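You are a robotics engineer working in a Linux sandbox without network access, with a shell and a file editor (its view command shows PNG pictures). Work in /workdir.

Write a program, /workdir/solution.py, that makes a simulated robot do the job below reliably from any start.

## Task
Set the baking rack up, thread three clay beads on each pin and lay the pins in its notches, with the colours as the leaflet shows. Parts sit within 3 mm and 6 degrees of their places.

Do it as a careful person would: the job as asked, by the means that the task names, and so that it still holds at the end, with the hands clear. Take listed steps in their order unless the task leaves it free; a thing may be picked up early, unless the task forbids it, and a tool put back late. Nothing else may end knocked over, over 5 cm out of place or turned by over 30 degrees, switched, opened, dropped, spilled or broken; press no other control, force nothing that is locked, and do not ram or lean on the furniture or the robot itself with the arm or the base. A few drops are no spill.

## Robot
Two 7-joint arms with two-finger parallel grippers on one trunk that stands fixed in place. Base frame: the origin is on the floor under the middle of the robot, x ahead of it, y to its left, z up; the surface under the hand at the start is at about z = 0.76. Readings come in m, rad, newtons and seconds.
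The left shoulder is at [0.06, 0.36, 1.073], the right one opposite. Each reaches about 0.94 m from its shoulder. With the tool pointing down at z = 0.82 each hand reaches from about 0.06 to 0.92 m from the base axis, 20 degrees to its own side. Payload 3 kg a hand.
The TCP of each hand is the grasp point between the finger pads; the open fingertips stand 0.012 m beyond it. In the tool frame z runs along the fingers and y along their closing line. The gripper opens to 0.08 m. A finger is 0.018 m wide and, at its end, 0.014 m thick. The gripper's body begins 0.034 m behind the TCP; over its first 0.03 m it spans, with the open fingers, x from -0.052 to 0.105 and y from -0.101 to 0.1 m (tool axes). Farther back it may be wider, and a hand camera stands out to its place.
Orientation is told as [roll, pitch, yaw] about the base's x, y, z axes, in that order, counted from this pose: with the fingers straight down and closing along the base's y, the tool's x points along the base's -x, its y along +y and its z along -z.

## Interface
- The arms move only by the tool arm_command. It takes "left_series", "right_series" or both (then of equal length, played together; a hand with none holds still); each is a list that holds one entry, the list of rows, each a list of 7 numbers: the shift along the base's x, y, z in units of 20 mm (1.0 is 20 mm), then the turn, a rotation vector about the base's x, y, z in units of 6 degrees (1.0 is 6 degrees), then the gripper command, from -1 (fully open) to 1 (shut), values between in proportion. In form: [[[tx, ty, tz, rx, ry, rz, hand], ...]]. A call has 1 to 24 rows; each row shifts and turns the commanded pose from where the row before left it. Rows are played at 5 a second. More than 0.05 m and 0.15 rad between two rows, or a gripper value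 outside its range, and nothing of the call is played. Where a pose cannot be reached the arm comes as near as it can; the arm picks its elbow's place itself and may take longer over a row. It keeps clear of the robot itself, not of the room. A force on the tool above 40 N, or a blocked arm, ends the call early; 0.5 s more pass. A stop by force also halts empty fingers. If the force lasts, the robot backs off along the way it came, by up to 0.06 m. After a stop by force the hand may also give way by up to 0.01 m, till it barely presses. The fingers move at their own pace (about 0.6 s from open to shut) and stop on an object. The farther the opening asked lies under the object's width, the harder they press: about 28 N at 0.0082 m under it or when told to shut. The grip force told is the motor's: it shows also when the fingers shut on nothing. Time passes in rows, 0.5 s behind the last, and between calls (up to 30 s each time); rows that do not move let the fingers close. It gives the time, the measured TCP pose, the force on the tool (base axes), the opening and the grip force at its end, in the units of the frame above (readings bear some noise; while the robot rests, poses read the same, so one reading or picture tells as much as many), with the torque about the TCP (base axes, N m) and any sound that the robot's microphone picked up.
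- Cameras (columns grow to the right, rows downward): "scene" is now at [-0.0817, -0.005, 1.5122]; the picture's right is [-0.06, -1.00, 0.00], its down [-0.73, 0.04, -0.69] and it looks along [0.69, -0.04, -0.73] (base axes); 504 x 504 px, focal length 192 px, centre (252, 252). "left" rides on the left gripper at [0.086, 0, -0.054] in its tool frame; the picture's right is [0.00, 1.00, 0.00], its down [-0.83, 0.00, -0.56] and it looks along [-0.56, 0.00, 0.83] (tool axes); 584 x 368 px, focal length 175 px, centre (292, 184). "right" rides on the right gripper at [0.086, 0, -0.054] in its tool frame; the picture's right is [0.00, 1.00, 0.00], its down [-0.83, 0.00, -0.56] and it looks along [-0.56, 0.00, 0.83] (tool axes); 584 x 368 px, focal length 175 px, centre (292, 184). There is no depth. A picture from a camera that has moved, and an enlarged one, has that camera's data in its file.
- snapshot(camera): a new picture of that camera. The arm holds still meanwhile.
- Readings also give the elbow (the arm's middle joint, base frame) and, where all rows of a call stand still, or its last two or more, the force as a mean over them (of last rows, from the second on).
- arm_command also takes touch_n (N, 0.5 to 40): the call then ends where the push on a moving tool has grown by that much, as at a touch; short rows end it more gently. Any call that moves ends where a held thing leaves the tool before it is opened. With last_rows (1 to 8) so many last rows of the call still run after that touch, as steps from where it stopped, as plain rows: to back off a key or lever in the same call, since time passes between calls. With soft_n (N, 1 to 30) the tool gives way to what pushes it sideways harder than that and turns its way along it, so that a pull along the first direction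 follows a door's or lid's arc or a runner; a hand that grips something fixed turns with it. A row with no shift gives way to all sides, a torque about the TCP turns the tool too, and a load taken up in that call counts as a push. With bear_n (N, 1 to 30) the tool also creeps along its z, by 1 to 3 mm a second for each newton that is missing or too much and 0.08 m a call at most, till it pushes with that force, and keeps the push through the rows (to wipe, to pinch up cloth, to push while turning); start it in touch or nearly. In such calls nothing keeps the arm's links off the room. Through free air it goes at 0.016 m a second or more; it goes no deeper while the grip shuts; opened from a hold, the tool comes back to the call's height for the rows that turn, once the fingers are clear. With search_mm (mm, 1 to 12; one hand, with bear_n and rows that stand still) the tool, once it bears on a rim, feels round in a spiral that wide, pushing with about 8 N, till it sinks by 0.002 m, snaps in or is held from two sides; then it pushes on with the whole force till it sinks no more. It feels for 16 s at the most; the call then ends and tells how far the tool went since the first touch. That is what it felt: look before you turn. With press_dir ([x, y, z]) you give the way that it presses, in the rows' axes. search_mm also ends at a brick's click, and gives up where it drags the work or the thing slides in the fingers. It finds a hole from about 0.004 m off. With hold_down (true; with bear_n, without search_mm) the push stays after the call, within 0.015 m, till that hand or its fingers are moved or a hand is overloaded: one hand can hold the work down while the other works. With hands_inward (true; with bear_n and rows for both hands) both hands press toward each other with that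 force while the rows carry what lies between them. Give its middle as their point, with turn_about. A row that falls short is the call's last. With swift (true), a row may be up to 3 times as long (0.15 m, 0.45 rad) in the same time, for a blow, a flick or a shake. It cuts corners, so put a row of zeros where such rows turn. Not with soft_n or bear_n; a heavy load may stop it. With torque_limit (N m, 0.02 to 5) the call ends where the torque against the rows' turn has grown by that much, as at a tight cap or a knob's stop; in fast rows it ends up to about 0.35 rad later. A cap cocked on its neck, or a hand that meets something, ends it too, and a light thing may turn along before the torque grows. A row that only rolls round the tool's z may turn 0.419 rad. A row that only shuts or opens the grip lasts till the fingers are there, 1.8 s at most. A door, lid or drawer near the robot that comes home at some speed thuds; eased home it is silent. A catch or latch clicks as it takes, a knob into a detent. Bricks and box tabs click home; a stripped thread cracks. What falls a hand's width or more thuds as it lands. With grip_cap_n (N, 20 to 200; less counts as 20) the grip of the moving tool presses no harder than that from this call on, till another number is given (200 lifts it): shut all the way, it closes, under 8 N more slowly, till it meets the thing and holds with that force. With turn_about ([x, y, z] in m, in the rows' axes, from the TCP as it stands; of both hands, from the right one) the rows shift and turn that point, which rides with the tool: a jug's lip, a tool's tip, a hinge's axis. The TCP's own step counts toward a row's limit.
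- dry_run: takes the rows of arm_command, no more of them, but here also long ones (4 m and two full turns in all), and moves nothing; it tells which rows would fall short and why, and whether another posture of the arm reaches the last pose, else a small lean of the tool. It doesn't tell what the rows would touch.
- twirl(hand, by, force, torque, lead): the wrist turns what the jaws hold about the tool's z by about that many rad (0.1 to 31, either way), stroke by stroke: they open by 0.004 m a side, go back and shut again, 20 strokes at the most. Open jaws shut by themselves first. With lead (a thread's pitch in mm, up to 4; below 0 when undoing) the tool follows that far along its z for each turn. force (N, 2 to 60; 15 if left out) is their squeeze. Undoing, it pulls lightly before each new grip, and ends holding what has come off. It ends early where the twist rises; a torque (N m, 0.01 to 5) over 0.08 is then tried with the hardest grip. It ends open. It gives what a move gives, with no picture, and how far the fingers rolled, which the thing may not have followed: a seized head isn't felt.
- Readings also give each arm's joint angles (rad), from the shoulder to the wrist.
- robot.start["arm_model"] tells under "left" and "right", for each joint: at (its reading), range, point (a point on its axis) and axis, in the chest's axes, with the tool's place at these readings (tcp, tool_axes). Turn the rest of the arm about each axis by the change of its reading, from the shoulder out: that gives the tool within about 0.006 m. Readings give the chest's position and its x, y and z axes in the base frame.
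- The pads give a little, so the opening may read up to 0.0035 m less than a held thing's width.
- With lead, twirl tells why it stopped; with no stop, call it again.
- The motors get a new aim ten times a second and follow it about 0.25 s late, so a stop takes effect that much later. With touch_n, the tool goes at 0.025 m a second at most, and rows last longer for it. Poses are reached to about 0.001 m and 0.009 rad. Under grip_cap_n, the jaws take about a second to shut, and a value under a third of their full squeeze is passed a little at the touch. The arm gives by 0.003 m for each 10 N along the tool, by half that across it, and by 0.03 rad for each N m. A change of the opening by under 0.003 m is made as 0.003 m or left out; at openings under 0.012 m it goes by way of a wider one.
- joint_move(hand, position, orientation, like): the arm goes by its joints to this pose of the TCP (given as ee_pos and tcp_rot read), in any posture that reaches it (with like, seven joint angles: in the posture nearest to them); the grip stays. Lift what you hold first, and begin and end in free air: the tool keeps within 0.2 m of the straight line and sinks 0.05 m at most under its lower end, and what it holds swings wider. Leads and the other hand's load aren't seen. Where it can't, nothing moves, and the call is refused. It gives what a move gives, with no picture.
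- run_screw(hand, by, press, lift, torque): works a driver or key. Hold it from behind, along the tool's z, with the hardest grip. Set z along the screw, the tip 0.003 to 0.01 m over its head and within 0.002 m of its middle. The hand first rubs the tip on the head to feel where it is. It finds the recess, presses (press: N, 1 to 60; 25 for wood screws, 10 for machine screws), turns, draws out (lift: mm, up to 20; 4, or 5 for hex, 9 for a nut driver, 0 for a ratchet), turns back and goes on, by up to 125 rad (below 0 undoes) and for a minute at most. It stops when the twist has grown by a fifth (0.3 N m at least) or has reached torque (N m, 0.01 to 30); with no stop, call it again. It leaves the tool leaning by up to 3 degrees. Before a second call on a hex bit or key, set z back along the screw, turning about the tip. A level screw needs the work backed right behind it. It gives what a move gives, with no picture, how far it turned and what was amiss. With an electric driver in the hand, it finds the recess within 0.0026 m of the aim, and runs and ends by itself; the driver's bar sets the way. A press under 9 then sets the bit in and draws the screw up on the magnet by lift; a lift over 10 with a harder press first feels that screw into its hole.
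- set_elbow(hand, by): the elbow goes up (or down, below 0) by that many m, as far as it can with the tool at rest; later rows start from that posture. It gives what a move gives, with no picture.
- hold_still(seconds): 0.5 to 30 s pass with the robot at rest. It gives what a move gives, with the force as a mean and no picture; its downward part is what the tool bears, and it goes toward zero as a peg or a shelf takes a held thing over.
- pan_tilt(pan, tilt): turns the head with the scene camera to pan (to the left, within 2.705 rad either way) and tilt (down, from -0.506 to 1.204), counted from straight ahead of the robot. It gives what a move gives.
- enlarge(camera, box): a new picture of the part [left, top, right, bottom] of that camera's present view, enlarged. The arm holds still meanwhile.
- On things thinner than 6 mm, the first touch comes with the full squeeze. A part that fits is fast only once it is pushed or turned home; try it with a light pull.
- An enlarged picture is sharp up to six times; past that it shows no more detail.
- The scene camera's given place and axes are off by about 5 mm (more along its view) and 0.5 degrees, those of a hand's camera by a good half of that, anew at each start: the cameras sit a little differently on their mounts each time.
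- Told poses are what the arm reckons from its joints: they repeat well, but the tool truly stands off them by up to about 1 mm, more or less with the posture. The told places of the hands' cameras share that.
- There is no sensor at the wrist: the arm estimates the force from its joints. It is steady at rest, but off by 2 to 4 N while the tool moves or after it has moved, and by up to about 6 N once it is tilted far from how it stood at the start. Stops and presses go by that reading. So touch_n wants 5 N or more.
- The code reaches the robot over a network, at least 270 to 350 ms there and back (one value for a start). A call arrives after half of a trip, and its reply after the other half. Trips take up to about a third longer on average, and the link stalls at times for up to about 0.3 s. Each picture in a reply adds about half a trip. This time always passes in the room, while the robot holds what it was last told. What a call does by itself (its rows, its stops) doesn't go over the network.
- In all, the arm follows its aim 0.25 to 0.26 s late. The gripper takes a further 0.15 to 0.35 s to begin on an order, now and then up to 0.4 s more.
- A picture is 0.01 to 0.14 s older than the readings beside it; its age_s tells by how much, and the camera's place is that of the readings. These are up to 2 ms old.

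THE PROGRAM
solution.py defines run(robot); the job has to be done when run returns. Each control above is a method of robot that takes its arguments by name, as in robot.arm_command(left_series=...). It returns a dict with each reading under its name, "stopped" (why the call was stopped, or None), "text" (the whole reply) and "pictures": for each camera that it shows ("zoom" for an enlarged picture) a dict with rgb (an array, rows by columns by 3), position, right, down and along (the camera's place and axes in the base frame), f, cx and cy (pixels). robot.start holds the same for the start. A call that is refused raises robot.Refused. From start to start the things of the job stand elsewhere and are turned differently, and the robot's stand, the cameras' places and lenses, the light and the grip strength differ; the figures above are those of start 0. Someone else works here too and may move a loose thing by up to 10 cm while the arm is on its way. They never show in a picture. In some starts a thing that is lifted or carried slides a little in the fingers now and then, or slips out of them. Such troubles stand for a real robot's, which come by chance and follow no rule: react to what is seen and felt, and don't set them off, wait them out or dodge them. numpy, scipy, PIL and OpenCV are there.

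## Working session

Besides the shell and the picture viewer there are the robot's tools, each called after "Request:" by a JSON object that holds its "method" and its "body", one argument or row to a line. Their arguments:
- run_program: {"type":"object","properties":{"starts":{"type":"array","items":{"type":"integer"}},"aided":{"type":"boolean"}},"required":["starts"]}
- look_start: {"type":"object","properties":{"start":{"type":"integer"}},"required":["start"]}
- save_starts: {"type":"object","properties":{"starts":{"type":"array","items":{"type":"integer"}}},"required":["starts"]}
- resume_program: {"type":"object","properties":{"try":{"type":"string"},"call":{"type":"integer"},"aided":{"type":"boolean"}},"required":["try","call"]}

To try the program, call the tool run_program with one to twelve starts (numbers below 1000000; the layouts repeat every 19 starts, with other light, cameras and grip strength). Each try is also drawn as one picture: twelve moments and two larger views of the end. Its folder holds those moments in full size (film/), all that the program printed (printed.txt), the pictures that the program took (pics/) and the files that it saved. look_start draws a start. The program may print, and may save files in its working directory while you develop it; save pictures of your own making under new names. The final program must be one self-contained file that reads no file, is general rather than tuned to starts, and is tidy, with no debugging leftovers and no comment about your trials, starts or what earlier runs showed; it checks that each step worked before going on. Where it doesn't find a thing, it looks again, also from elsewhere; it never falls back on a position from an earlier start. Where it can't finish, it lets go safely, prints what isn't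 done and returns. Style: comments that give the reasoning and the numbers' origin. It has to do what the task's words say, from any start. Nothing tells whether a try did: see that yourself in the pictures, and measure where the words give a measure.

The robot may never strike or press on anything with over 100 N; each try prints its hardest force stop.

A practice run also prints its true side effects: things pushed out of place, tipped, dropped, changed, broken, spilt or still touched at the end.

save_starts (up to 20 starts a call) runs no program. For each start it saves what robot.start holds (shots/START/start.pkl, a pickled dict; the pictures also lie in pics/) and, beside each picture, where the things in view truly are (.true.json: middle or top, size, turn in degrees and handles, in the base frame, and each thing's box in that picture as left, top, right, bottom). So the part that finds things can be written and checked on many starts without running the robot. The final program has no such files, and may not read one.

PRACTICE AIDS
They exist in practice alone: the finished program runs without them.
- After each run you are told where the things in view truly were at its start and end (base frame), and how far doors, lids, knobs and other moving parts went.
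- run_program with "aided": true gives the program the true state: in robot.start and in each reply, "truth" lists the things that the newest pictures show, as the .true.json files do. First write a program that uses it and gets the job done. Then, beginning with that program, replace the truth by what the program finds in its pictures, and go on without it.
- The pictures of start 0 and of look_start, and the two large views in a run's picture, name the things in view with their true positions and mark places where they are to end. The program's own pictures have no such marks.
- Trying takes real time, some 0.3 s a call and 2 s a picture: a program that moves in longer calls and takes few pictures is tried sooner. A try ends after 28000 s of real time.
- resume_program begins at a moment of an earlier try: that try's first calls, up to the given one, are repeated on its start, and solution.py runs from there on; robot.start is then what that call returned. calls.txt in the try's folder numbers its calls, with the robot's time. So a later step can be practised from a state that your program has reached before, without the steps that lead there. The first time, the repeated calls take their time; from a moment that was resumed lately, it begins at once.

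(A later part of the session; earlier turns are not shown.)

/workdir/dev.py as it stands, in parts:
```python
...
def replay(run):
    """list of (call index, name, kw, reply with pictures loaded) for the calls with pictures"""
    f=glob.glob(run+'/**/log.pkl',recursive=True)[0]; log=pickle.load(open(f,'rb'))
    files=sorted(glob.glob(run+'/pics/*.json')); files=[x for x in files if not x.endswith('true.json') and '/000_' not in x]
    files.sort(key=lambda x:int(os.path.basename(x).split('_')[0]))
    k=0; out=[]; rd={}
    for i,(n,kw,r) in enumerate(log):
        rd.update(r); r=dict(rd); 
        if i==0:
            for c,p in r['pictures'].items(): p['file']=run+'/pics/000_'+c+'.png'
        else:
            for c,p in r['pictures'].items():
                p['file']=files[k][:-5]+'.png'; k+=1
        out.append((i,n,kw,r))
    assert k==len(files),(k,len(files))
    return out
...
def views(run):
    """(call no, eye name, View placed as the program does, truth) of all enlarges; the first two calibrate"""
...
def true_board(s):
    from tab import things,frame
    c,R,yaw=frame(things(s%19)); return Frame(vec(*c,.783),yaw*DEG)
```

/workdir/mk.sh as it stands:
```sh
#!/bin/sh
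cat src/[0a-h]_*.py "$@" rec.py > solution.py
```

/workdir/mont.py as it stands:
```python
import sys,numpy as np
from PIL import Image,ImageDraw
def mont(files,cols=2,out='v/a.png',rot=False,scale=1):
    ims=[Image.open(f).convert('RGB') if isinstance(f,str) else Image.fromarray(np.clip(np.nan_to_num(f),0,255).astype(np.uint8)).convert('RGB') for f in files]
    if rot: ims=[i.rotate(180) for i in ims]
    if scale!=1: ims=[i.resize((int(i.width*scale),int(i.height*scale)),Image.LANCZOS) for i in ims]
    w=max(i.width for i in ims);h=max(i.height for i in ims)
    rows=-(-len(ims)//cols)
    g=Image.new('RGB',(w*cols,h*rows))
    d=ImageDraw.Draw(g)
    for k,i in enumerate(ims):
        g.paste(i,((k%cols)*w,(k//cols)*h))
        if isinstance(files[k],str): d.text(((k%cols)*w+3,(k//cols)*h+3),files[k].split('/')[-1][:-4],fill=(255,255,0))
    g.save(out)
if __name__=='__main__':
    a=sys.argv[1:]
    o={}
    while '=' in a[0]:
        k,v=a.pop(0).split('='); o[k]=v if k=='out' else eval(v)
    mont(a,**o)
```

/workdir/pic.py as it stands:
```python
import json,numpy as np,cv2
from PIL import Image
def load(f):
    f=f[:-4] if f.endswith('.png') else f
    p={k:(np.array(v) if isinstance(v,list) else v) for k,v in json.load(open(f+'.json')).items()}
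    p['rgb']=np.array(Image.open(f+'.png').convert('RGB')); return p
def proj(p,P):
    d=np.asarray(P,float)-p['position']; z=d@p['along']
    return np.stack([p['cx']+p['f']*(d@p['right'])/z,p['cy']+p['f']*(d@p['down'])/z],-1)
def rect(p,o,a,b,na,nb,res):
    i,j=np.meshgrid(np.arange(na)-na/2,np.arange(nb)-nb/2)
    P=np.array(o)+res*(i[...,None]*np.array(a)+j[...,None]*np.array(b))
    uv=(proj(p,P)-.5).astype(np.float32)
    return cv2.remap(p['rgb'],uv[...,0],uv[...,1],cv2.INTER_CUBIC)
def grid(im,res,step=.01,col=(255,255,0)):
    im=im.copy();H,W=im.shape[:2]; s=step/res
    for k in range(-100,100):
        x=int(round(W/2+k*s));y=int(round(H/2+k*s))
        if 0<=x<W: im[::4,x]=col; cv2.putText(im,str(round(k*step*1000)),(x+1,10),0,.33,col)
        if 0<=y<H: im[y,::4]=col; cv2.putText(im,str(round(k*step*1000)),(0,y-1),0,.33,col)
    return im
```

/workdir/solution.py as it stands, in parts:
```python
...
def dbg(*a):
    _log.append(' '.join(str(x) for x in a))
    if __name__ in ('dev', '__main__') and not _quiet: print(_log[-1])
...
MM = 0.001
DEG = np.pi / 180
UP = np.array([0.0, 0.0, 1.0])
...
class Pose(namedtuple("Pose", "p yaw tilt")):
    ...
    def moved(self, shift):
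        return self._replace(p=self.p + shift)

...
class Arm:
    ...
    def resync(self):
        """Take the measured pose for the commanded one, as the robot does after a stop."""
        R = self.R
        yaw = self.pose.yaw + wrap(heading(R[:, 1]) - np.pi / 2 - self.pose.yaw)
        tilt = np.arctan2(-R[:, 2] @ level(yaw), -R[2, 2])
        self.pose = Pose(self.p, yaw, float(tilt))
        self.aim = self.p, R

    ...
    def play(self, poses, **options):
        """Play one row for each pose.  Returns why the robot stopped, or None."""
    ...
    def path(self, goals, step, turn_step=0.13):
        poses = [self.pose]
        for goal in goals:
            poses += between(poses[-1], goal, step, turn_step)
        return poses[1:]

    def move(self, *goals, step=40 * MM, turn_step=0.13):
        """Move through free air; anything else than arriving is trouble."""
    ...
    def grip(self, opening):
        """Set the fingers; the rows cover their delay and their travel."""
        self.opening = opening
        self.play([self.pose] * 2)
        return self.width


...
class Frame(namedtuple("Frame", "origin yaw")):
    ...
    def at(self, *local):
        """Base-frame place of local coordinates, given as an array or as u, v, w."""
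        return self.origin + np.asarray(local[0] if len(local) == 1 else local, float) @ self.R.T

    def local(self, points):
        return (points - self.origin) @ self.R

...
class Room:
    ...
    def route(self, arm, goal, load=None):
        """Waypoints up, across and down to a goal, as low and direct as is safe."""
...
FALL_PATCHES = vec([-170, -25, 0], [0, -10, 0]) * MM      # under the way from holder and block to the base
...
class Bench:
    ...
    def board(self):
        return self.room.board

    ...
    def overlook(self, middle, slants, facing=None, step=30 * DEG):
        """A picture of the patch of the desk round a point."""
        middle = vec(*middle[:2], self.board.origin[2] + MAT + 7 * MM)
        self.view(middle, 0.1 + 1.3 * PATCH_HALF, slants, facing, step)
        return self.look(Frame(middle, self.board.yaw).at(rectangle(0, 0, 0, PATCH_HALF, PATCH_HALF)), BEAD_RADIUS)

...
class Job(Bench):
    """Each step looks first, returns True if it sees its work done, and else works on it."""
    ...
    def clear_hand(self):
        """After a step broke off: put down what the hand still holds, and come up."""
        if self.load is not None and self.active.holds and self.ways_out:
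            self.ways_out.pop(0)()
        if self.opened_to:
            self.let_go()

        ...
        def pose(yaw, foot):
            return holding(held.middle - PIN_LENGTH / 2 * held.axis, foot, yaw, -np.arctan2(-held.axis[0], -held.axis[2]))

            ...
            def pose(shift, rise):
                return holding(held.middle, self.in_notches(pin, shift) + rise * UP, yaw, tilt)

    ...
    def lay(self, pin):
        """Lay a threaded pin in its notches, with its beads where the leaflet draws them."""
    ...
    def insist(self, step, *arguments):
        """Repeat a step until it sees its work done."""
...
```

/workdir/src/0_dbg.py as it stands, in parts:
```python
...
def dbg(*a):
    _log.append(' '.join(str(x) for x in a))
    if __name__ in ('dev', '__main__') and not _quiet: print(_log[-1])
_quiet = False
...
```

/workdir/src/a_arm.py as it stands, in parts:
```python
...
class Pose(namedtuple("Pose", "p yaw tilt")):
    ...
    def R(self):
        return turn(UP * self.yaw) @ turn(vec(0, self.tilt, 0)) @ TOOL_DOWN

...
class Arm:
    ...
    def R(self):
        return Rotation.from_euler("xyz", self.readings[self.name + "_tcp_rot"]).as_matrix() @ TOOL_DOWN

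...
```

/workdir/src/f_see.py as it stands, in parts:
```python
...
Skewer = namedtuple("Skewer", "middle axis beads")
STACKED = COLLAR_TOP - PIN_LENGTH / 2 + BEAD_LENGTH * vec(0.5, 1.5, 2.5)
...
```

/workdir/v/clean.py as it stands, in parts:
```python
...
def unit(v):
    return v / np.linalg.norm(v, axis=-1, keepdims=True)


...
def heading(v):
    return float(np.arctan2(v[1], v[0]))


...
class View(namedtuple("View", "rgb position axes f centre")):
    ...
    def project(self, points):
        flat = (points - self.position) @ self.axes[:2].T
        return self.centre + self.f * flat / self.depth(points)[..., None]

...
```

View /workdir/runs/035_start101/film.png

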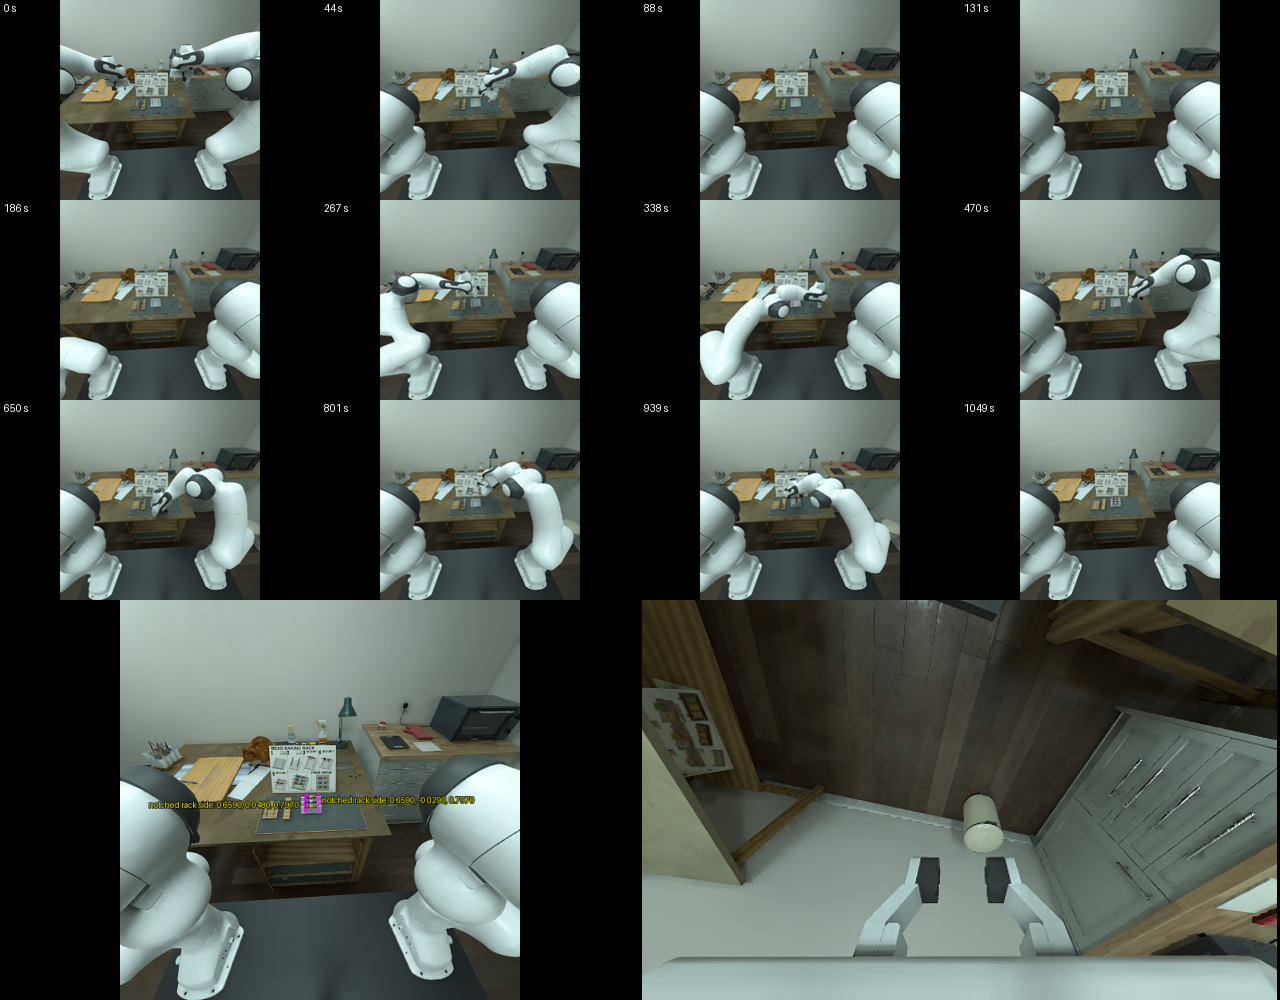

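```bash
cd /workdir; grep -v -E "bead fit|side fit|base fit|board fit|leaflet|  base |skewer fit|untwist|pin fit" runs/034_start96/dbg.txt | grep -B4 -A6 TROUBLE | cut -c1-170; echo; for f in runs/0*/dbg.txt; do if grep -q -E "fingers are empty|left the tool" $f; then echo "$f: $(grep -v -E "bead fit|side fit|base fit|board fit|leaflet|  base |skewer fit|untwist|pin fit|  dry|shape|STOP" $f | grep -B1 -m1 -E "fingers are empty|left the tool" | cut -c1-80 | tr '\n' '|')"; fi; done | grep -v -E "runs/0(29|30|33|2[678]|31)_"; echo; grep -h "pin in hand" runs/03[245]_*/dbg.txt | sed 's/.*hand \[//; s/\]//g; s/\[//' | awk '{r=sqrt($1*$1+$2*$2+$3*$3); if (r>2.5) print}' ; echo beads; grep -h "  in hand" runs/03[245]_*/dbg.txt | sed 's/.*hand \[//; s/\]//g; s/\[//' | awk '{r=sqrt($1*$1+$2*$2+$3*$3); if (r>2.5) print}'
```

```text
  in hand [-0.3 -0.1  0.2] [0.5 0.1 0. ]
  thread tilt 0 [0.4 0.6 0.4] [-2.1  0.4  1.1]
pin 0 right -45
STOP call 450 stopped in row 7 (right hand): the held thing left the tool; the commanded pose is now the
TROUBLE the right hand's fingers are empty 832.3 [-0.141  0.04   0.135]
pin 0 right -45
  pin in hand [-1.1  0.   1.6] [-0.7 -0.1  0.7]
  lay [-0.3  0.2  0.1] [-0.5 -0.9  2.5]
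  laid 0 [ 0.7  0.6 -0.8] [-0.1 -0.2] [-0.7 -1.5 -2.3]
  slide 0 1.8 right [-0.1 -1.3  0.4]
  slid [ 1.3 -1.6  0.2] [-1.2  0.   2.2]

runs/023_start5/dbg.txt: bead 1 of the near pin left tilt 28 open 0.04|TROUBLE the left hand's fingers are empty 603.8 [-0.04  -0.175  0.003]|
runs/025_start63/dbg.txt: side 1 left 0 [-38.   8.  20.]|TROUBLE the left hand's fingers are empty 240.0 [-0.099  0.001  0.199]|
runs/034_start96/dbg.txt: pin 0 right -45|TROUBLE the right hand's fingers are empty 832.3 [-0.141  0.04   0.135]|

7.9 0.4 8.2 -0.5 -0.8  0.5
-4.   0.5  4.5  1.3 -0.7 -1.3
-1.1 -1.   2.3 -1.4  1.   1.5
-1.4 -0.5  2.1 -0.2 -0.1  0.2
-1.6 -0.7  2.  -0.4 -0.4  0.4
-1.7 -0.3  2.2  0.7  0.3 -0.7
-1.5 -0.9  2.5  0.4  0.6 -0.4
-3.3  0.   3.5  0.9  0.2 -0.9
-2.8  0.5  4.4  2.2 -0.1 -2.1
-2.   0.2  2.2  0.2 -0.3 -0.2
-1.7  1.4  1.9 -0.4 -1.3  0.4
 1.3 -0.   2.2 -0.4  0.5  0.4
beads
0.5 0.  3.2  0.  -0.2  0. 
0.3 0.  3.   0. -0.  0.
-1.2  0.1  2.3 -2.6  0.4 -0.3
-2.8 -0.2  2.7 -1.3  0.1  0.2
-2.2 -0.   1.8  1.4  0.5 -2.1
```

```bash
cd /workdir; cp -r src src_v5; cat > x_pdrop.py <<'E'
def _dropper(job, robot, rng):
    hover = job.hover
    def drop(base, pose, rise):
        job.hover = hover
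        arm = job.active
        poses = arm.path(job.room.route(arm, pose.moved(rise * UP), job.load), 40 * MM) + [pose.moved(rise * UP)] * 4
        k = int(rng.integers(0, len(poses) - 2))
        if k > 20:
            arm.play(poses[:k - 20]); poses = poses[k - 20:]; k = 20
        rows = np.array(arm.rows(poses[:k + 3])[arm.name + '_series'][0]); rows[k:, 6] = 0.6
        arm.readings.update(robot.arm_command(**{arm.name + '_series': [rows.tolist()]}))
        arm.opening = 16 * MM; arm.resync()
        arm.move(arm.pose.moved(40 * MM * UP))
        dbg('DROP', k, len(poses), 'call', len(robot.log), (job.board.local(arm.p) / MM).round(), round(arm.pose.tilt / DEG))
        arm.grip(0.0)
    job.hover = drop
def run(robot):
    job = Job(robot)
    rng = np.random.default_rng(int(abs(robot.start['pictures']['scene']['position'][0])*1e6))
    for step in job.calibrate, job.find_kit, job.read_colours, job.survey:
        job.insist(step)
    for side in range(2):
        job.insist(job.mount_side, side)
    for bead in job.beads:
        job.insist(job.thread, bead)
    for pin in range(3):
        _dropper(job, robot, rng)
        try:
            job.lay(pin)
        except Trouble as t:
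            dbg('T', t)
        job.clear_hand()
        for slants in (0, 20, 38), (35, 50, 20):
            for middle in job.board.at(FALL_PATCHES):
                try: job.overlook(middle, slants); dbg('OVER', pin, len(robot.log) - 1)
                except Trouble as t: dbg('T', t)
        robot.snapshot(camera='scene')
        dbg('AFTER', pin, len(robot.log) - 1)
    job.insist(job.withdraw)
E
./mk.sh x_pdrop.py; python3 -c "import ast;ast.parse(open('solution.py').read())"
```

```text
(no output)
```

Request:
{"method": "run_program", "body": {
  "starts": [1,2,3,4,5,7,10,12],
  "aided": true
}}

```text
start 1: the program ran to its end; ended at 1013 s after 572 calls; force stops 0; side effects: none; picture: runs/036_start1/film.png
truly, at the start (base frame, m): notched rack side middle [0.635, 0.265, 0.797], turned -90.0 degrees; notched rack side middle [0.635, 0.225, 0.797], turned -90.0 degrees; bead pin middle [0.57, 0.15, 0.835], turned -90.0 degrees; clay bead middle [0.448, -0.086, 0.77], turned 68.0 degrees; clay bead middle [0.583, -0.247, 0.779], turned -13.0 degrees; clay bead middle [0.553, -0.056, 0.779], turned 36.0 degrees; bead pin middle [0.635, 0.15, 0.835], turned -90.0 degrees; clay bead middle [0.506, 0.018, 0.779], turned -9.0 degrees; clay bead middle [0.509, -0.236, 0.779], turned 46.0 degrees; clay bead middle [0.508, -0.068, 0.779], turned -38.0 degrees; bead pin middle [0.7, 0.15, 0.835], turned -90.0 degrees; clay bead middle [0.776, -0.299, 0.77], turned -49.0 degrees; clay bead middle [0.631, -0.224, 0.779], turned -76.0 degrees; clay bead middle [0.635, -0.113, 0.779], turned 73.0 degrees; bead board middle [0.62, 0.01, 0.775], turned -90.0 degrees; baking rack base middle [0.66, 0.01, 0.776], turned -90.0 degrees
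truly, at the end (base frame, m): notched rack side middle [0.659, 0.049, 0.797], turned -90.0 degrees; notched rack side middle [0.659, -0.028, 0.797], turned -90.0 degrees; bead pin middle [0.525, 0.011, 0.779], turned 20.0 degrees; clay bead middle [0.721, 0.112, 0.779], turned -77.0 degrees; clay bead middle [0.741, 0.117, 0.779], turned -76.0 degrees; clay bead middle [0.76, 0.122, 0.779], turned -74.0 degrees; bead pin middle [0.704, 0.09, 0.779], turned -84.0 degrees; clay bead middle [0.681, 0.088, 0.78], turned -86.0 degrees; clay bead middle [0.702, 0.089, 0.779], turned -84.0 degrees; clay bead middle [0.724, 0.092, 0.779], turned 93.0 degrees; bead pin middle [0.743, 0.118, 0.778], turned -76.0 degrees; clay bead middle [0.523, 0.033, 0.779], turned -173.0 degrees; clay bead middle [0.525, 0.01, 0.779], turned -175.0 degrees; clay bead middle [0.528, -0.01, 0.78], turned -174.0 degrees

start 2: the program ran to its end; ended at 917 s after 534 calls; force stops 0; side effects: none; picture: runs/036_start2/film.png
truly, at the start (base frame, m): notched rack side middle [0.485, 0.615, 0.797], turned -90.0 degrees; notched rack side middle [0.485, 0.575, 0.797], turned -90.0 degrees; bead pin middle [0.42, 0.5, 0.835], turned -90.0 degrees; clay bead middle [0.362, 0.432, 0.779], turned 54.0 degrees; clay bead middle [0.422, 0.273, 0.779], turned 84.0 degrees; clay bead middle [0.306, 0.272, 0.77], turned 167.0 degrees; bead pin middle [0.485, 0.5, 0.835], turned -90.0 degrees; clay bead middle [0.361, 0.309, 0.779], turned 23.0 degrees; clay bead middle [0.5, 0.114, 0.779], turned -38.0 degrees; clay bead middle [0.59, 0.07, 0.779], turned 62.0 degrees; bead pin middle [0.55, 0.5, 0.835], turned -90.0 degrees; clay bead middle [0.544, 0.461, 0.779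], turned 144.0 degrees; clay bead middle [0.445, 0.098, 0.779], turned -109.0 degrees; clay bead middle [0.497, 0.065, 0.779], turned 75.0 degrees; bead board middle [0.47, 0.36, 0.775], turned -90.0 degrees; baking rack base middle [0.51, 0.36, 0.776], turned -90.0 degrees
truly, at the end (base frame, m): notched rack side middle [0.51, 0.399, 0.797], turned -90.0 degrees; notched rack side middle [0.51, 0.321, 0.797], turned -90.0 degrees; bead pin middle [0.4, 0.423, 0.779], turned -67.0 degrees; clay bead middle [0.55, 0.379, 0.809], turned 0.0 degrees; clay bead middle [0.55, 0.359, 0.809], turned 0.0 degrees; clay bead middle [0.549, 0.339, 0.809], turned 180.0 degrees; bead pin middle [0.51, 0.359, 0.809], turned 0.0 degrees; clay bead middle [0.51, 0.381, 0.809], turned 0.0 degrees; clay bead middle [0.51, 0.361, 0.809], turned 0.0 degrees; clay bead middle [0.51, 0.341, 0.809], turned 0.0 degrees; bead pin middle [0.549, 0.358, 0.809], turned 0.0 degrees; clay bead middle [0.42, 0.432, 0.779], turned 115.0 degrees; clay bead middle [0.401, 0.424, 0.779], turned -63.0 degrees; clay bead middle [0.38, 0.415, 0.779], turned 117.0 degrees

start 3: the program ran to its end; ended at 1309 s after 703 calls; force stops 0; side effects: none; picture: runs/036_start3/film.png
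truly, at the start (base frame, m): notched rack side middle [0.884, 0.198, 0.797], turned -135.0 degrees; notched rack side middle [0.856, 0.17, 0.797], turned -135.0 degrees; bead pin middle [0.757, 0.163, 0.835], turned -135.0 degrees; clay bead middle [0.797, 0.171, 0.779], turned 51.0 degrees; clay bead middle [0.622, 0.05, 0.779], turned 28.0 degrees; clay bead middle [0.359, -0.135, 0.77], turned 168.0 degrees; bead pin middle [0.803, 0.117, 0.835], turned -135.0 degrees; clay bead middle [0.487, -0.237, 0.77], turned -97.0 degrees; clay bead middle [0.405, -0.013, 0.77], turned 55.0 degrees; clay bead middle [0.535, -0.073, 0.779], turned -9.0 degrees; bead pin middle [0.849, 0.071, 0.835], turned -135.0 degrees; clay bead middle [0.71, 0.129, 0.779], turned 24.0 degrees; clay bead middle [0.518, 0.101, 0.77], turned -168.0 degrees; clay bead middle [0.541, 0.036, 0.779], turned -5.0 degrees; baking rack base middle [0.721, 0.0, 0.776], turned -135.0 degrees; bead rack leaflet middle [0.867, -0.204, 0.893], turned -132.0 degrees
truly, at the end (base frame, m): notched rack side middle [0.748, 0.027, 0.797], turned -135.0 degrees; notched rack side middle [0.694, -0.028, 0.797], turned -135.0 degrees; bead pin middle [0.689, 0.024, 0.81], turned 135.0 degrees; clay bead middle [0.764, -0.014, 0.809], turned 135.0 degrees; clay bead middle [0.75, -0.028, 0.809], turned -45.0 degrees; clay bead middle [0.736, -0.043, 0.809], turned -45.0 degrees; bead pin middle [0.752, 0.059, 0.799], turned 171.0 degrees; clay bead middle [0.753, 0.079, 0.788], turned 169.0 degrees; clay bead middle [0.752, 0.061, 0.798], turned 155.0 degrees; clay bead middle [0.75, 0.044, 0.807], turned -156.0 degrees; bead pin middle [0.748, -0.03, 0.81], turned 135.0 degrees; clay bead middle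 [0.705, 0.04, 0.809], turned -45.0 degrees; clay bead middle [0.691, 0.025, 0.809], turned -45.0 degrees; clay bead middle [0.676, 0.011, 0.809], turned -44.0 degrees
Trying again: the left hand does not reach its pose.
Trying again: the left hand has no clear route.
Trying again: the left hand has no clear route.
Trying again: the left hand does not reach its pose.
Trying again: the left hand has no clear route.
Trying again: the left hand has no clear route.
Trying again: the left hand does not reach its pose.
Trying again: bead 2 of the far pin is no longer as it was.

start 4: the program ran to its end; ended at 924 s after 525 calls; force stops 0; side effects: none; picture: runs/036_start4/film.png
truly, at the start (base frame, m): notched rack side middle [0.813, 0.127, 0.797], turned -135.0 degrees; notched rack side middle [0.785, 0.099, 0.797], turned -135.0 degrees; bead pin middle [0.686, 0.092, 0.835], turned -135.0 degrees; clay bead middle [0.528, -0.102, 0.779], turned 32.0 degrees; clay bead middle [0.558, -0.216, 0.779], turned -156.0 degrees; clay bead middle [0.481, -0.093, 0.779], turned 120.0 degrees; bead pin middle [0.732, 0.046, 0.835], turned -135.0 degrees; clay bead middle [0.455, -0.286, 0.779], turned 163.0 degrees; clay bead middle [0.451, -0.03, 0.779], turned 86.0 degrees; clay bead middle [0.479, -0.231, 0.779], turned 133.0 degrees; bead pin middle [0.778, 0.0, 0.835], turned -135.0 degrees; clay bead middle [0.339, -0.146, 0.779], turned 12.0 degrees; clay bead middle [0.504, -0.307, 0.779], turned 167.0 degrees; clay bead middle [0.472, 0.054, 0.77], turned -146.0 degrees; bead board middle [0.622, -0.042, 0.775], turned -135.0 degrees; baking rack base middle [0.651, -0.071, 0.776], turned -135.0 degrees
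truly, at the end (base frame, m): notched rack side middle [0.679, -0.042, 0.797], turned -135.0 degrees; notched rack side middle [0.622, -0.099, 0.797], turned -135.0 degrees; bead pin middle [0.59, 0.015, 0.781], turned -136.0 degrees; clay bead middle [0.683, -0.037, 0.827], turned 164.0 degrees; clay bead middle [0.678, -0.089, 0.801], turned -1.0 degrees; clay bead middle [0.676, -0.107, 0.794], turned 40.0 degrees; bead pin middle [0.647, -0.081, 0.815], turned -179.0 degrees; clay bead middle [0.665, -0.068, 0.819], turned -55.0 degrees; clay bead middle [0.649, -0.08, 0.815], turned -58.0 degrees; clay bead middle [0.633, -0.091, 0.811], turned -73.0 degrees; bead pin middle [0.681, -0.057, 0.817], turned -33.0 degrees; clay bead middle [0.593, 0.036, 0.779], turned -21.0 degrees; clay bead middle [0.589, 0.017, 0.78], turned -42.0 degrees; clay bead middle [0.587, -0.003, 0.781], turned 137.0 degrees; kitchen scale tare button middle [0.445, -0.876, 0.929], slid to -0.0 (shut 0.0, open 0.002)
truly, parts that move: kitchen scale tare button slides from 0 (shut) to 2 (open) mm: -0 at the start, -0 to -0 on the way, -0 at the end

start 5: the program ran to its end; ended at 1045 s after 565 calls; force stops 0; side effects: none; picture: runs/036_start5/film.png
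truly, at the start (base frame, m): notched rack side middle [0.435, 0.665, 0.797], turned -90.0 degrees; notched rack side middle [0.435, 0.625, 0.797], turned -90.0 degrees; bead pin middle [0.37, 0.55, 0.835], turned -90.0 degrees; clay bead middle [0.494, 0.177, 0.779], turned -9.0 degrees; clay bead middle [0.315, 0.407, 0.779], turned 110.0 degrees; clay bead middle [0.461, 0.593, 0.779], turned -153.0 degrees; bead pin middle [0.435, 0.55, 0.835], turned -90.0 degrees; clay bead middle [0.275, 0.074, 0.77], turned 76.0 degrees; clay bead middle [0.612, 0.16, 0.77], turned 151.0 degrees; clay bead middle [0.354, 0.224, 0.779], turned 23.0 degrees; bead pin middle [0.5, 0.55, 0.835], turned -90.0 degrees; clay bead middle [0.284, 0.449, 0.779], turned 171.0 degrees; clay bead middle [0.503, 0.118, 0.779], turned -32.0 degrees; clay bead middle [0.297, 0.189, 0.779], turned -101.0 degrees; baking rack base middle [0.46, 0.41, 0.776], turned -90.0 degrees; bead board middle [0.42, 0.41, 0.775], turned -90.0 degrees
truly, at the end (base frame, m): notched rack side middle [0.46, 0.447, 0.797], turned -90.0 degrees; notched rack side middle [0.46, 0.371, 0.797], turned 90.0 degrees; bead pin middle [0.34, 0.484, 0.779], turned -43.0 degrees; clay bead middle [0.5, 0.425, 0.818], turned -2.0 degrees; clay bead middle [0.501, 0.405, 0.815], turned -174.0 degrees; clay bead middle [0.501, 0.384, 0.811], turned 179.0 degrees; bead pin middle [0.467, 0.476, 0.798], turned -23.0 degrees; clay bead middle [0.471, 0.496, 0.788], turned 144.0 degrees; clay bead middle [0.467, 0.478, 0.797], turned -99.0 degrees; clay bead middle [0.463, 0.461, 0.806], turned -28.0 degrees; bead pin middle [0.501, 0.408, 0.816], turned 21.0 degrees; clay bead middle [0.356, 0.5, 0.78], turned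 135.0 degrees; clay bead middle [0.341, 0.485, 0.779], turned -46.0 degrees; clay bead middle [0.326, 0.469, 0.779], turned -45.0 degrees

start 7: the program ran to its end; ended at 1048 s after 566 calls; force stops 0; side effects: none; picture: runs/036_start7/film.png
truly, at the start (base frame, m): notched rack side middle [0.849, 0.092, 0.797], turned -135.0 degrees; notched rack side middle [0.82, 0.064, 0.797], turned -135.0 degrees; bead pin middle [0.721, 0.057, 0.835], turned -135.0 degrees; clay bead middle [0.614, 0.075, 0.779], turned 169.0 degrees; clay bead middle [0.619, 0.01, 0.779], turned 24.0 degrees; clay bead middle [0.382, -0.174, 0.779], turned 41.0 degrees; bead pin middle [0.767, 0.011, 0.835], turned -135.0 degrees; clay bead middle [0.544, 0.005, 0.779], turned -15.0 degrees; clay bead middle [0.508, -0.025, 0.779], turned 35.0 degrees; clay bead middle [0.547, -0.206, 0.779], turned 98.0 degrees; bead pin middle [0.813, -0.035, 0.835], turned -135.0 degrees; clay bead middle [0.518, -0.278, 0.779], turned -59.0 degrees; clay bead middle [0.613, -0.242, 0.779], turned -86.0 degrees; bead rack leaflet middle [0.825, -0.302, 0.893], turned -133.0 degrees; burnt clay offcut middle [0.647, -0.541, 0.764], turned -83.0 degrees; burnt clay offcut middle [0.686, -0.53, 0.766], turned -135.0 degrees
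truly, at the end (base frame, m): notched rack side middle [0.713, -0.078, 0.797], turned -135.0 degrees; notched rack side middle [0.658, -0.133, 0.797], turned -135.0 degrees; bead pin middle [0.521, -0.075, 0.779], turned -13.0 degrees; clay bead middle [0.73, -0.118, 0.809], turned 135.0 degrees; clay bead middle [0.715, -0.132, 0.809], turned -45.0 degrees; clay bead middle [0.701, -0.146, 0.809], turned 135.0 degrees; bead pin middle [0.684, -0.108, 0.809], turned -45.0 degrees; clay bead middle [0.7, -0.092, 0.809], turned 135.0 degrees; clay bead middle [0.685, -0.106, 0.809], turned 135.0 degrees; clay bead middle [0.671, -0.12, 0.809], turned -46.0 degrees; bead pin middle [0.714, -0.133, 0.809], turned 135.0 degrees; clay bead middle [0.525, -0.058, 0.779], turned -13.0 degrees; clay bead middle [0.521, -0.078, 0.78], turned 164.0 degrees; clay bead middle [0.517, -0.098, 0.78], turned -15.0 degrees

start 10: the program ran to its end; ended at 868 s after 519 calls; force stops 0; side effects: none; picture: runs/036_start10/film.png
truly, at the start (base frame, m): notched rack side middle [0.585, 0.315, 0.797], turned -90.0 degrees; notched rack side middle [0.585, 0.275, 0.797], turned -90.0 degrees; bead pin middle [0.52, 0.2, 0.835], turned -90.0 degrees; clay bead middle [0.449, -0.071, 0.779], turned 25.0 degrees; clay bead middle [0.616, -0.231, 0.779], turned 174.0 degrees; clay bead middle [0.428, 0.142, 0.779], turned -118.0 degrees; bead pin middle [0.585, 0.2, 0.835], turned -90.0 degrees; clay bead middle [0.425, 0.093, 0.779], turned 162.0 degrees; clay bead middle [0.473, -0.017, 0.779], turned -140.0 degrees; clay bead middle [0.45, -0.293, 0.77], turned 64.0 degrees; bead pin middle [0.65, 0.2, 0.835], turned -90.0 degrees; clay bead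 middle [0.56, -0.225, 0.779], turned -141.0 degrees; clay bead middle [0.487, 0.115, 0.779], turned 55.0 degrees; clay bead middle [0.733, -0.21, 0.77], turned 90.0 degrees; baking rack base middle [0.61, 0.06, 0.776], turned -90.0 degrees; bead board middle [0.57, 0.06, 0.775], turned -90.0 degrees
truly, at the end (base frame, m): notched rack side middle [0.61, 0.097, 0.797], turned -90.0 degrees; notched rack side middle [0.61, 0.02, 0.797], turned -90.0 degrees; bead pin middle [0.52, 0.108, 0.787], turned 133.0 degrees; clay bead middle [0.607, 0.131, 0.794], turned -154.0 degrees; clay bead middle [0.637, 0.096, 0.833], turned 27.0 degrees; clay bead middle [0.649, 0.084, 0.844], turned 53.0 degrees; bead pin middle [0.605, 0.054, 0.816], turned 172.0 degrees; clay bead middle [0.602, 0.073, 0.819], turned -176.0 degrees; clay bead middle [0.605, 0.053, 0.815], turned -91.0 degrees; clay bead middle [0.608, 0.034, 0.812], turned -63.0 degrees; bead pin middle [0.618, 0.118, 0.809], turned 140.0 degrees; clay bead middle [0.499, 0.109, 0.781], turned 92.0 degrees; clay bead middle [0.518, 0.109, 0.786], turned -60.0 degrees; clay bead middle [0.54, 0.107, 0.794], turned -60.0 degrees

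start 12: the program ran to its end; ended at 861 s after 497 calls; force stops 0; side effects: none; picture: runs/036_start12/film.png
truly, at the start (base frame, m): notched rack side middle [0.813, 0.198, 0.797], turned -135.0 degrees; notched rack side middle [0.785, 0.17, 0.797], turned -135.0 degrees; bead pin middle [0.686, 0.163, 0.835], turned -135.0 degrees; clay bead middle [0.315, -0.051, 0.77], turned 50.0 degrees; clay bead middle [0.634, 0.129, 0.779], turned -115.0 degrees; clay bead middle [0.357, -0.211, 0.77], turned -38.0 degrees; bead pin middle [0.732, 0.117, 0.835], turned -135.0 degrees; clay bead middle [0.421, -0.214, 0.77], turned 139.0 degrees; clay bead middle [0.474, 0.03, 0.779], turned 104.0 degrees; clay bead middle [0.559, 0.121, 0.779], turned -108.0 degrees; bead pin middle [0.778, 0.071, 0.835], turned -135.0 degrees; clay bead middle [0.424, 0.019, 0.779], turned -159.0 degrees; clay bead middle [0.353, -0.114, 0.779], turned 162.0 degrees; clay bead middle [0.491, -0.025, 0.779], turned -154.0 degrees; baking rack base middle [0.651, 0.0, 0.776], turned -135.0 degrees; bead rack leaflet middle [0.873, -0.12, 0.893], turned -133.0 degrees
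truly, at the end (base frame, m): notched rack side middle [0.677, 0.027, 0.797], turned -135.0 degrees; notched rack side middle [0.623, -0.027, 0.797], turned -135.0 degrees; bead pin middle [0.619, 0.027, 0.81], turned -45.0 degrees; clay bead middle [0.753, 0.033, 0.779], turned -145.0 degrees; clay bead middle [0.764, 0.016, 0.779], turned -144.0 degrees; clay bead middle [0.777, -0.004, 0.779], turned -145.0 degrees; bead pin middle [0.695, 0.058, 0.806], turned 169.0 degrees; clay bead middle [0.706, 0.077, 0.8], turned 151.0 degrees; clay bead middle [0.696, 0.06, 0.804], turned 146.0 degrees; clay bead middle [0.686, 0.043, 0.808], turned 170.0 degrees; bead pin middle [0.765, 0.014, 0.778], turned -147.0 degrees; clay bead middle [0.635, 0.042, 0.809], turned -45.0 degrees; clay bead middle [0.621, 0.028, 0.809], turned -45.0 degrees; clay bead middle [0.606, 0.013, 0.809], turned -44.0 degrees; kitchen scale tare button middle [0.445, -0.805, 0.929], slid to -0.0 (shut 0.0, open 0.002)
truly, parts that move: kitchen scale tare button slides from 0 (shut) to 2 (open) mm: -0 at the start, -0 to -0 on the way, -0 at the end
```

```bash
cd /workdir; cat > t_pd.py <<'E'
from dev import *
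import re
COL=[['purple','pink','orange'],['blue','white','teal'],['red','yellow','green']]
def truth_pins(T,B):
    "per pin (far, middle, near): true Skewer in the base frame; truth lists near pin, far's beads, middle pin, ..."
    P=[t for t in T if t['name']=='bead pin']; Q=[t for t in T if t['name']=='clay bead']
    if len(P)!=3 or len(Q)!=9: return None
    out=[]
    for k in range(3):
        c=np.array(P[2-k]['centre']); q=np.array([t['centre'] for t in Q[3*k:3*k+3]])
        axis=unit(q[2]-q[0]); out.append(Skewer(c,axis,(q-c)@axis))
    return out
def cases(pattern='runs/036_*'):
    for run in sorted(glob.glob(pattern)):
        st=int(run.split('start')[1]); B=true_board(st); txt=open(run+'/dbg.txt').read()
        log=pickle.load(open(run+'/log.pkl','rb'))
        drops=re.findall(r'DROP.*',txt)
        for m in re.finditer(r'AFTER (\d) (\d+)',txt):
            pin,c=int(m[1]),int(m[2])
            T=[x for x in (truth_pins(r.get('truth',[]),B) for n,k,r in log[:c+1]) if x][-1]
            yield run,st,B,pin,T,[int(x) for x in re.findall(rf'OVER {pin} (\d+)',txt)],drops[pin]
if __name__=='__main__':
    tiles=[]
    for run,st,B,pin,T,over,drop in cases():
        s=T[pin]; a=B.R.T@s.axis
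        print(st,pin,drop[5:].replace('call','c'),'->',(B.local(s.middle)/MM).round(),'head',round(heading(a)/DEG),'pitch',round(np.arcsin(a[2])/DEG),((s.beads-STACKED)/MM).round())
        V_={v.i:v for v in views(run)}
        v=min((V_[i].view for i in over[:2]),key=lambda v:np.linalg.norm(v.project(s.middle)-v.size/2))
        x,y=v.project(s.middle); im=np.clip(v.rgb,0,255).astype(np.uint8)
        tiles.append(cv2.resize(cv2.getRectSubPix(im,(190,150),(float(x),float(y))),(228,180)))
    Image.fromarray(np.vstack([np.hstack(tiles[i:i+6]) for i in range(0,24,6)])).save('v/a.png'); print(v.size)
E
python3 t_pd.py
```

```text
1 0 5 30 c 478 [-79.  42. 195.] -16 -> [-106.   81.   -5.] head 107 pitch 0 [2. 2. 3.]
1 1 20 23 c 514 [-78. -16. 195.] -15 -> [-80.  44.  -4.] head 95 pitch -1 [-0.  1.  3.]
1 2 19 32 c 553 [ 32. -44. 195.] 34 -> [  -1. -135.   -4.] head 7 pitch 1 [1. 4. 4.]
10 0 17 30 c 422 [ 28.  44. 195.] 33 -> [-55.   1.  28.] head 30 pitch 41 [ 1. 35. 35.]
10 1 20 26 c 460 [ 54.   3. 103.] 45 -> [ 6. -5. 33.] head 9 pitch -10 [4. 4. 4.]
10 2 13 34 c 500 [-30. -60. 195.] 8 -> [-48. -90.   4.] head 87 pitch 18 [1. 1. 4.]
12 0 5 25 c 400 [-63.  40. 240.] -9 -> [-91.  71.  -5.] head 78 pitch 0 [1. 1. 5.]
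12 1 3 21 c 439 [-64. -15. 194.] -11 -> [-72. -15.  29.] head 12 pitch 18 [0. 1. 3.]
12 2 13 21 c 478 [ 56. -41. 133.] 45 -> [  3. -41.  27.] head 0 pitch 0 [1. 1. 2.]
2 0 16 22 c 443 [ 59.  39. 102.] 45 -> [ 2. 39. 26.] head -1 pitch 0 [2. 2. 2.]
2 1 18 22 c 480 [ 59.  -2. 101.] 45 -> [ 1. -0. 26.] head 0 pitch 0 [1. 1. 1.]
2 2 4 22 c 515 [-54. -70. 194.] -6 -> [ -63. -110.   -4.] head -67 pitch 0 [1. 2. 5.]
3 0 20 23 c 611 [ 58.  40. 101.] 45 -> [ 2. 41. 26.] head 1 pitch 0 [1. 1. 1.]
3 1 9 24 c 647 [ -4.  -8. 195.] 17 -> [-62. -21.  16.] head 40 pitch 28 [0. 1. 0.]
3 2 16 24 c 684 [ 58. -40. 132.] 45 -> [  6. -40.  27.] head 0 pitch 0 [0. 1. 1.]
4 0 20 36 c 425 [ 23.  41. 240.] 29 -> [-29.  13.  35.] head 45 pitch -27 [ 1. 36. 36.]
4 1 20 27 c 466 [ 57.   0. 100.] 45 -> [10.  5. 32.] head -9 pitch -11 [0. 1. 1.]
4 2 16 32 c 507 [  9. -53. 195.] 23 -> [ -18. -103.   -2.] head 36 pitch 3 [2. 1. 1.]
5 0 12 21 c 472 [ 56.  40. 163.] 45 -> [ 2. 41. 33.] head 1 pitch -9 [6. 6. 8.]
5 1 9 22 c 509 [ 13.  -5. 195.] 26 -> [-66.   7.  15.] head -13 pitch 27 [0. 0. 0.]
5 2 2 22 c 546 [-85. -75. 195.] -20 -> [ -74. -120.   -4.] head -44 pitch -1 [0. 2. 4.]
7 0 20 26 c 463 [ 61.  41. 101.] 45 -> [ 0. 40. 26.] head -1 pitch 0 [0. 1. 1.]
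7 1 20 27 c 503 [ 60.  -1. 101.] 45 -> [ 3.  0. 26.] head -1 pitch 0 [0. 1. 1.]
7 2 20 35 c 544 [ 145. -115.  195.] 40 -> [  95. -138.   -4.] head 34 pitch 1 [6. 6. 6.]
[584. 368.]
```

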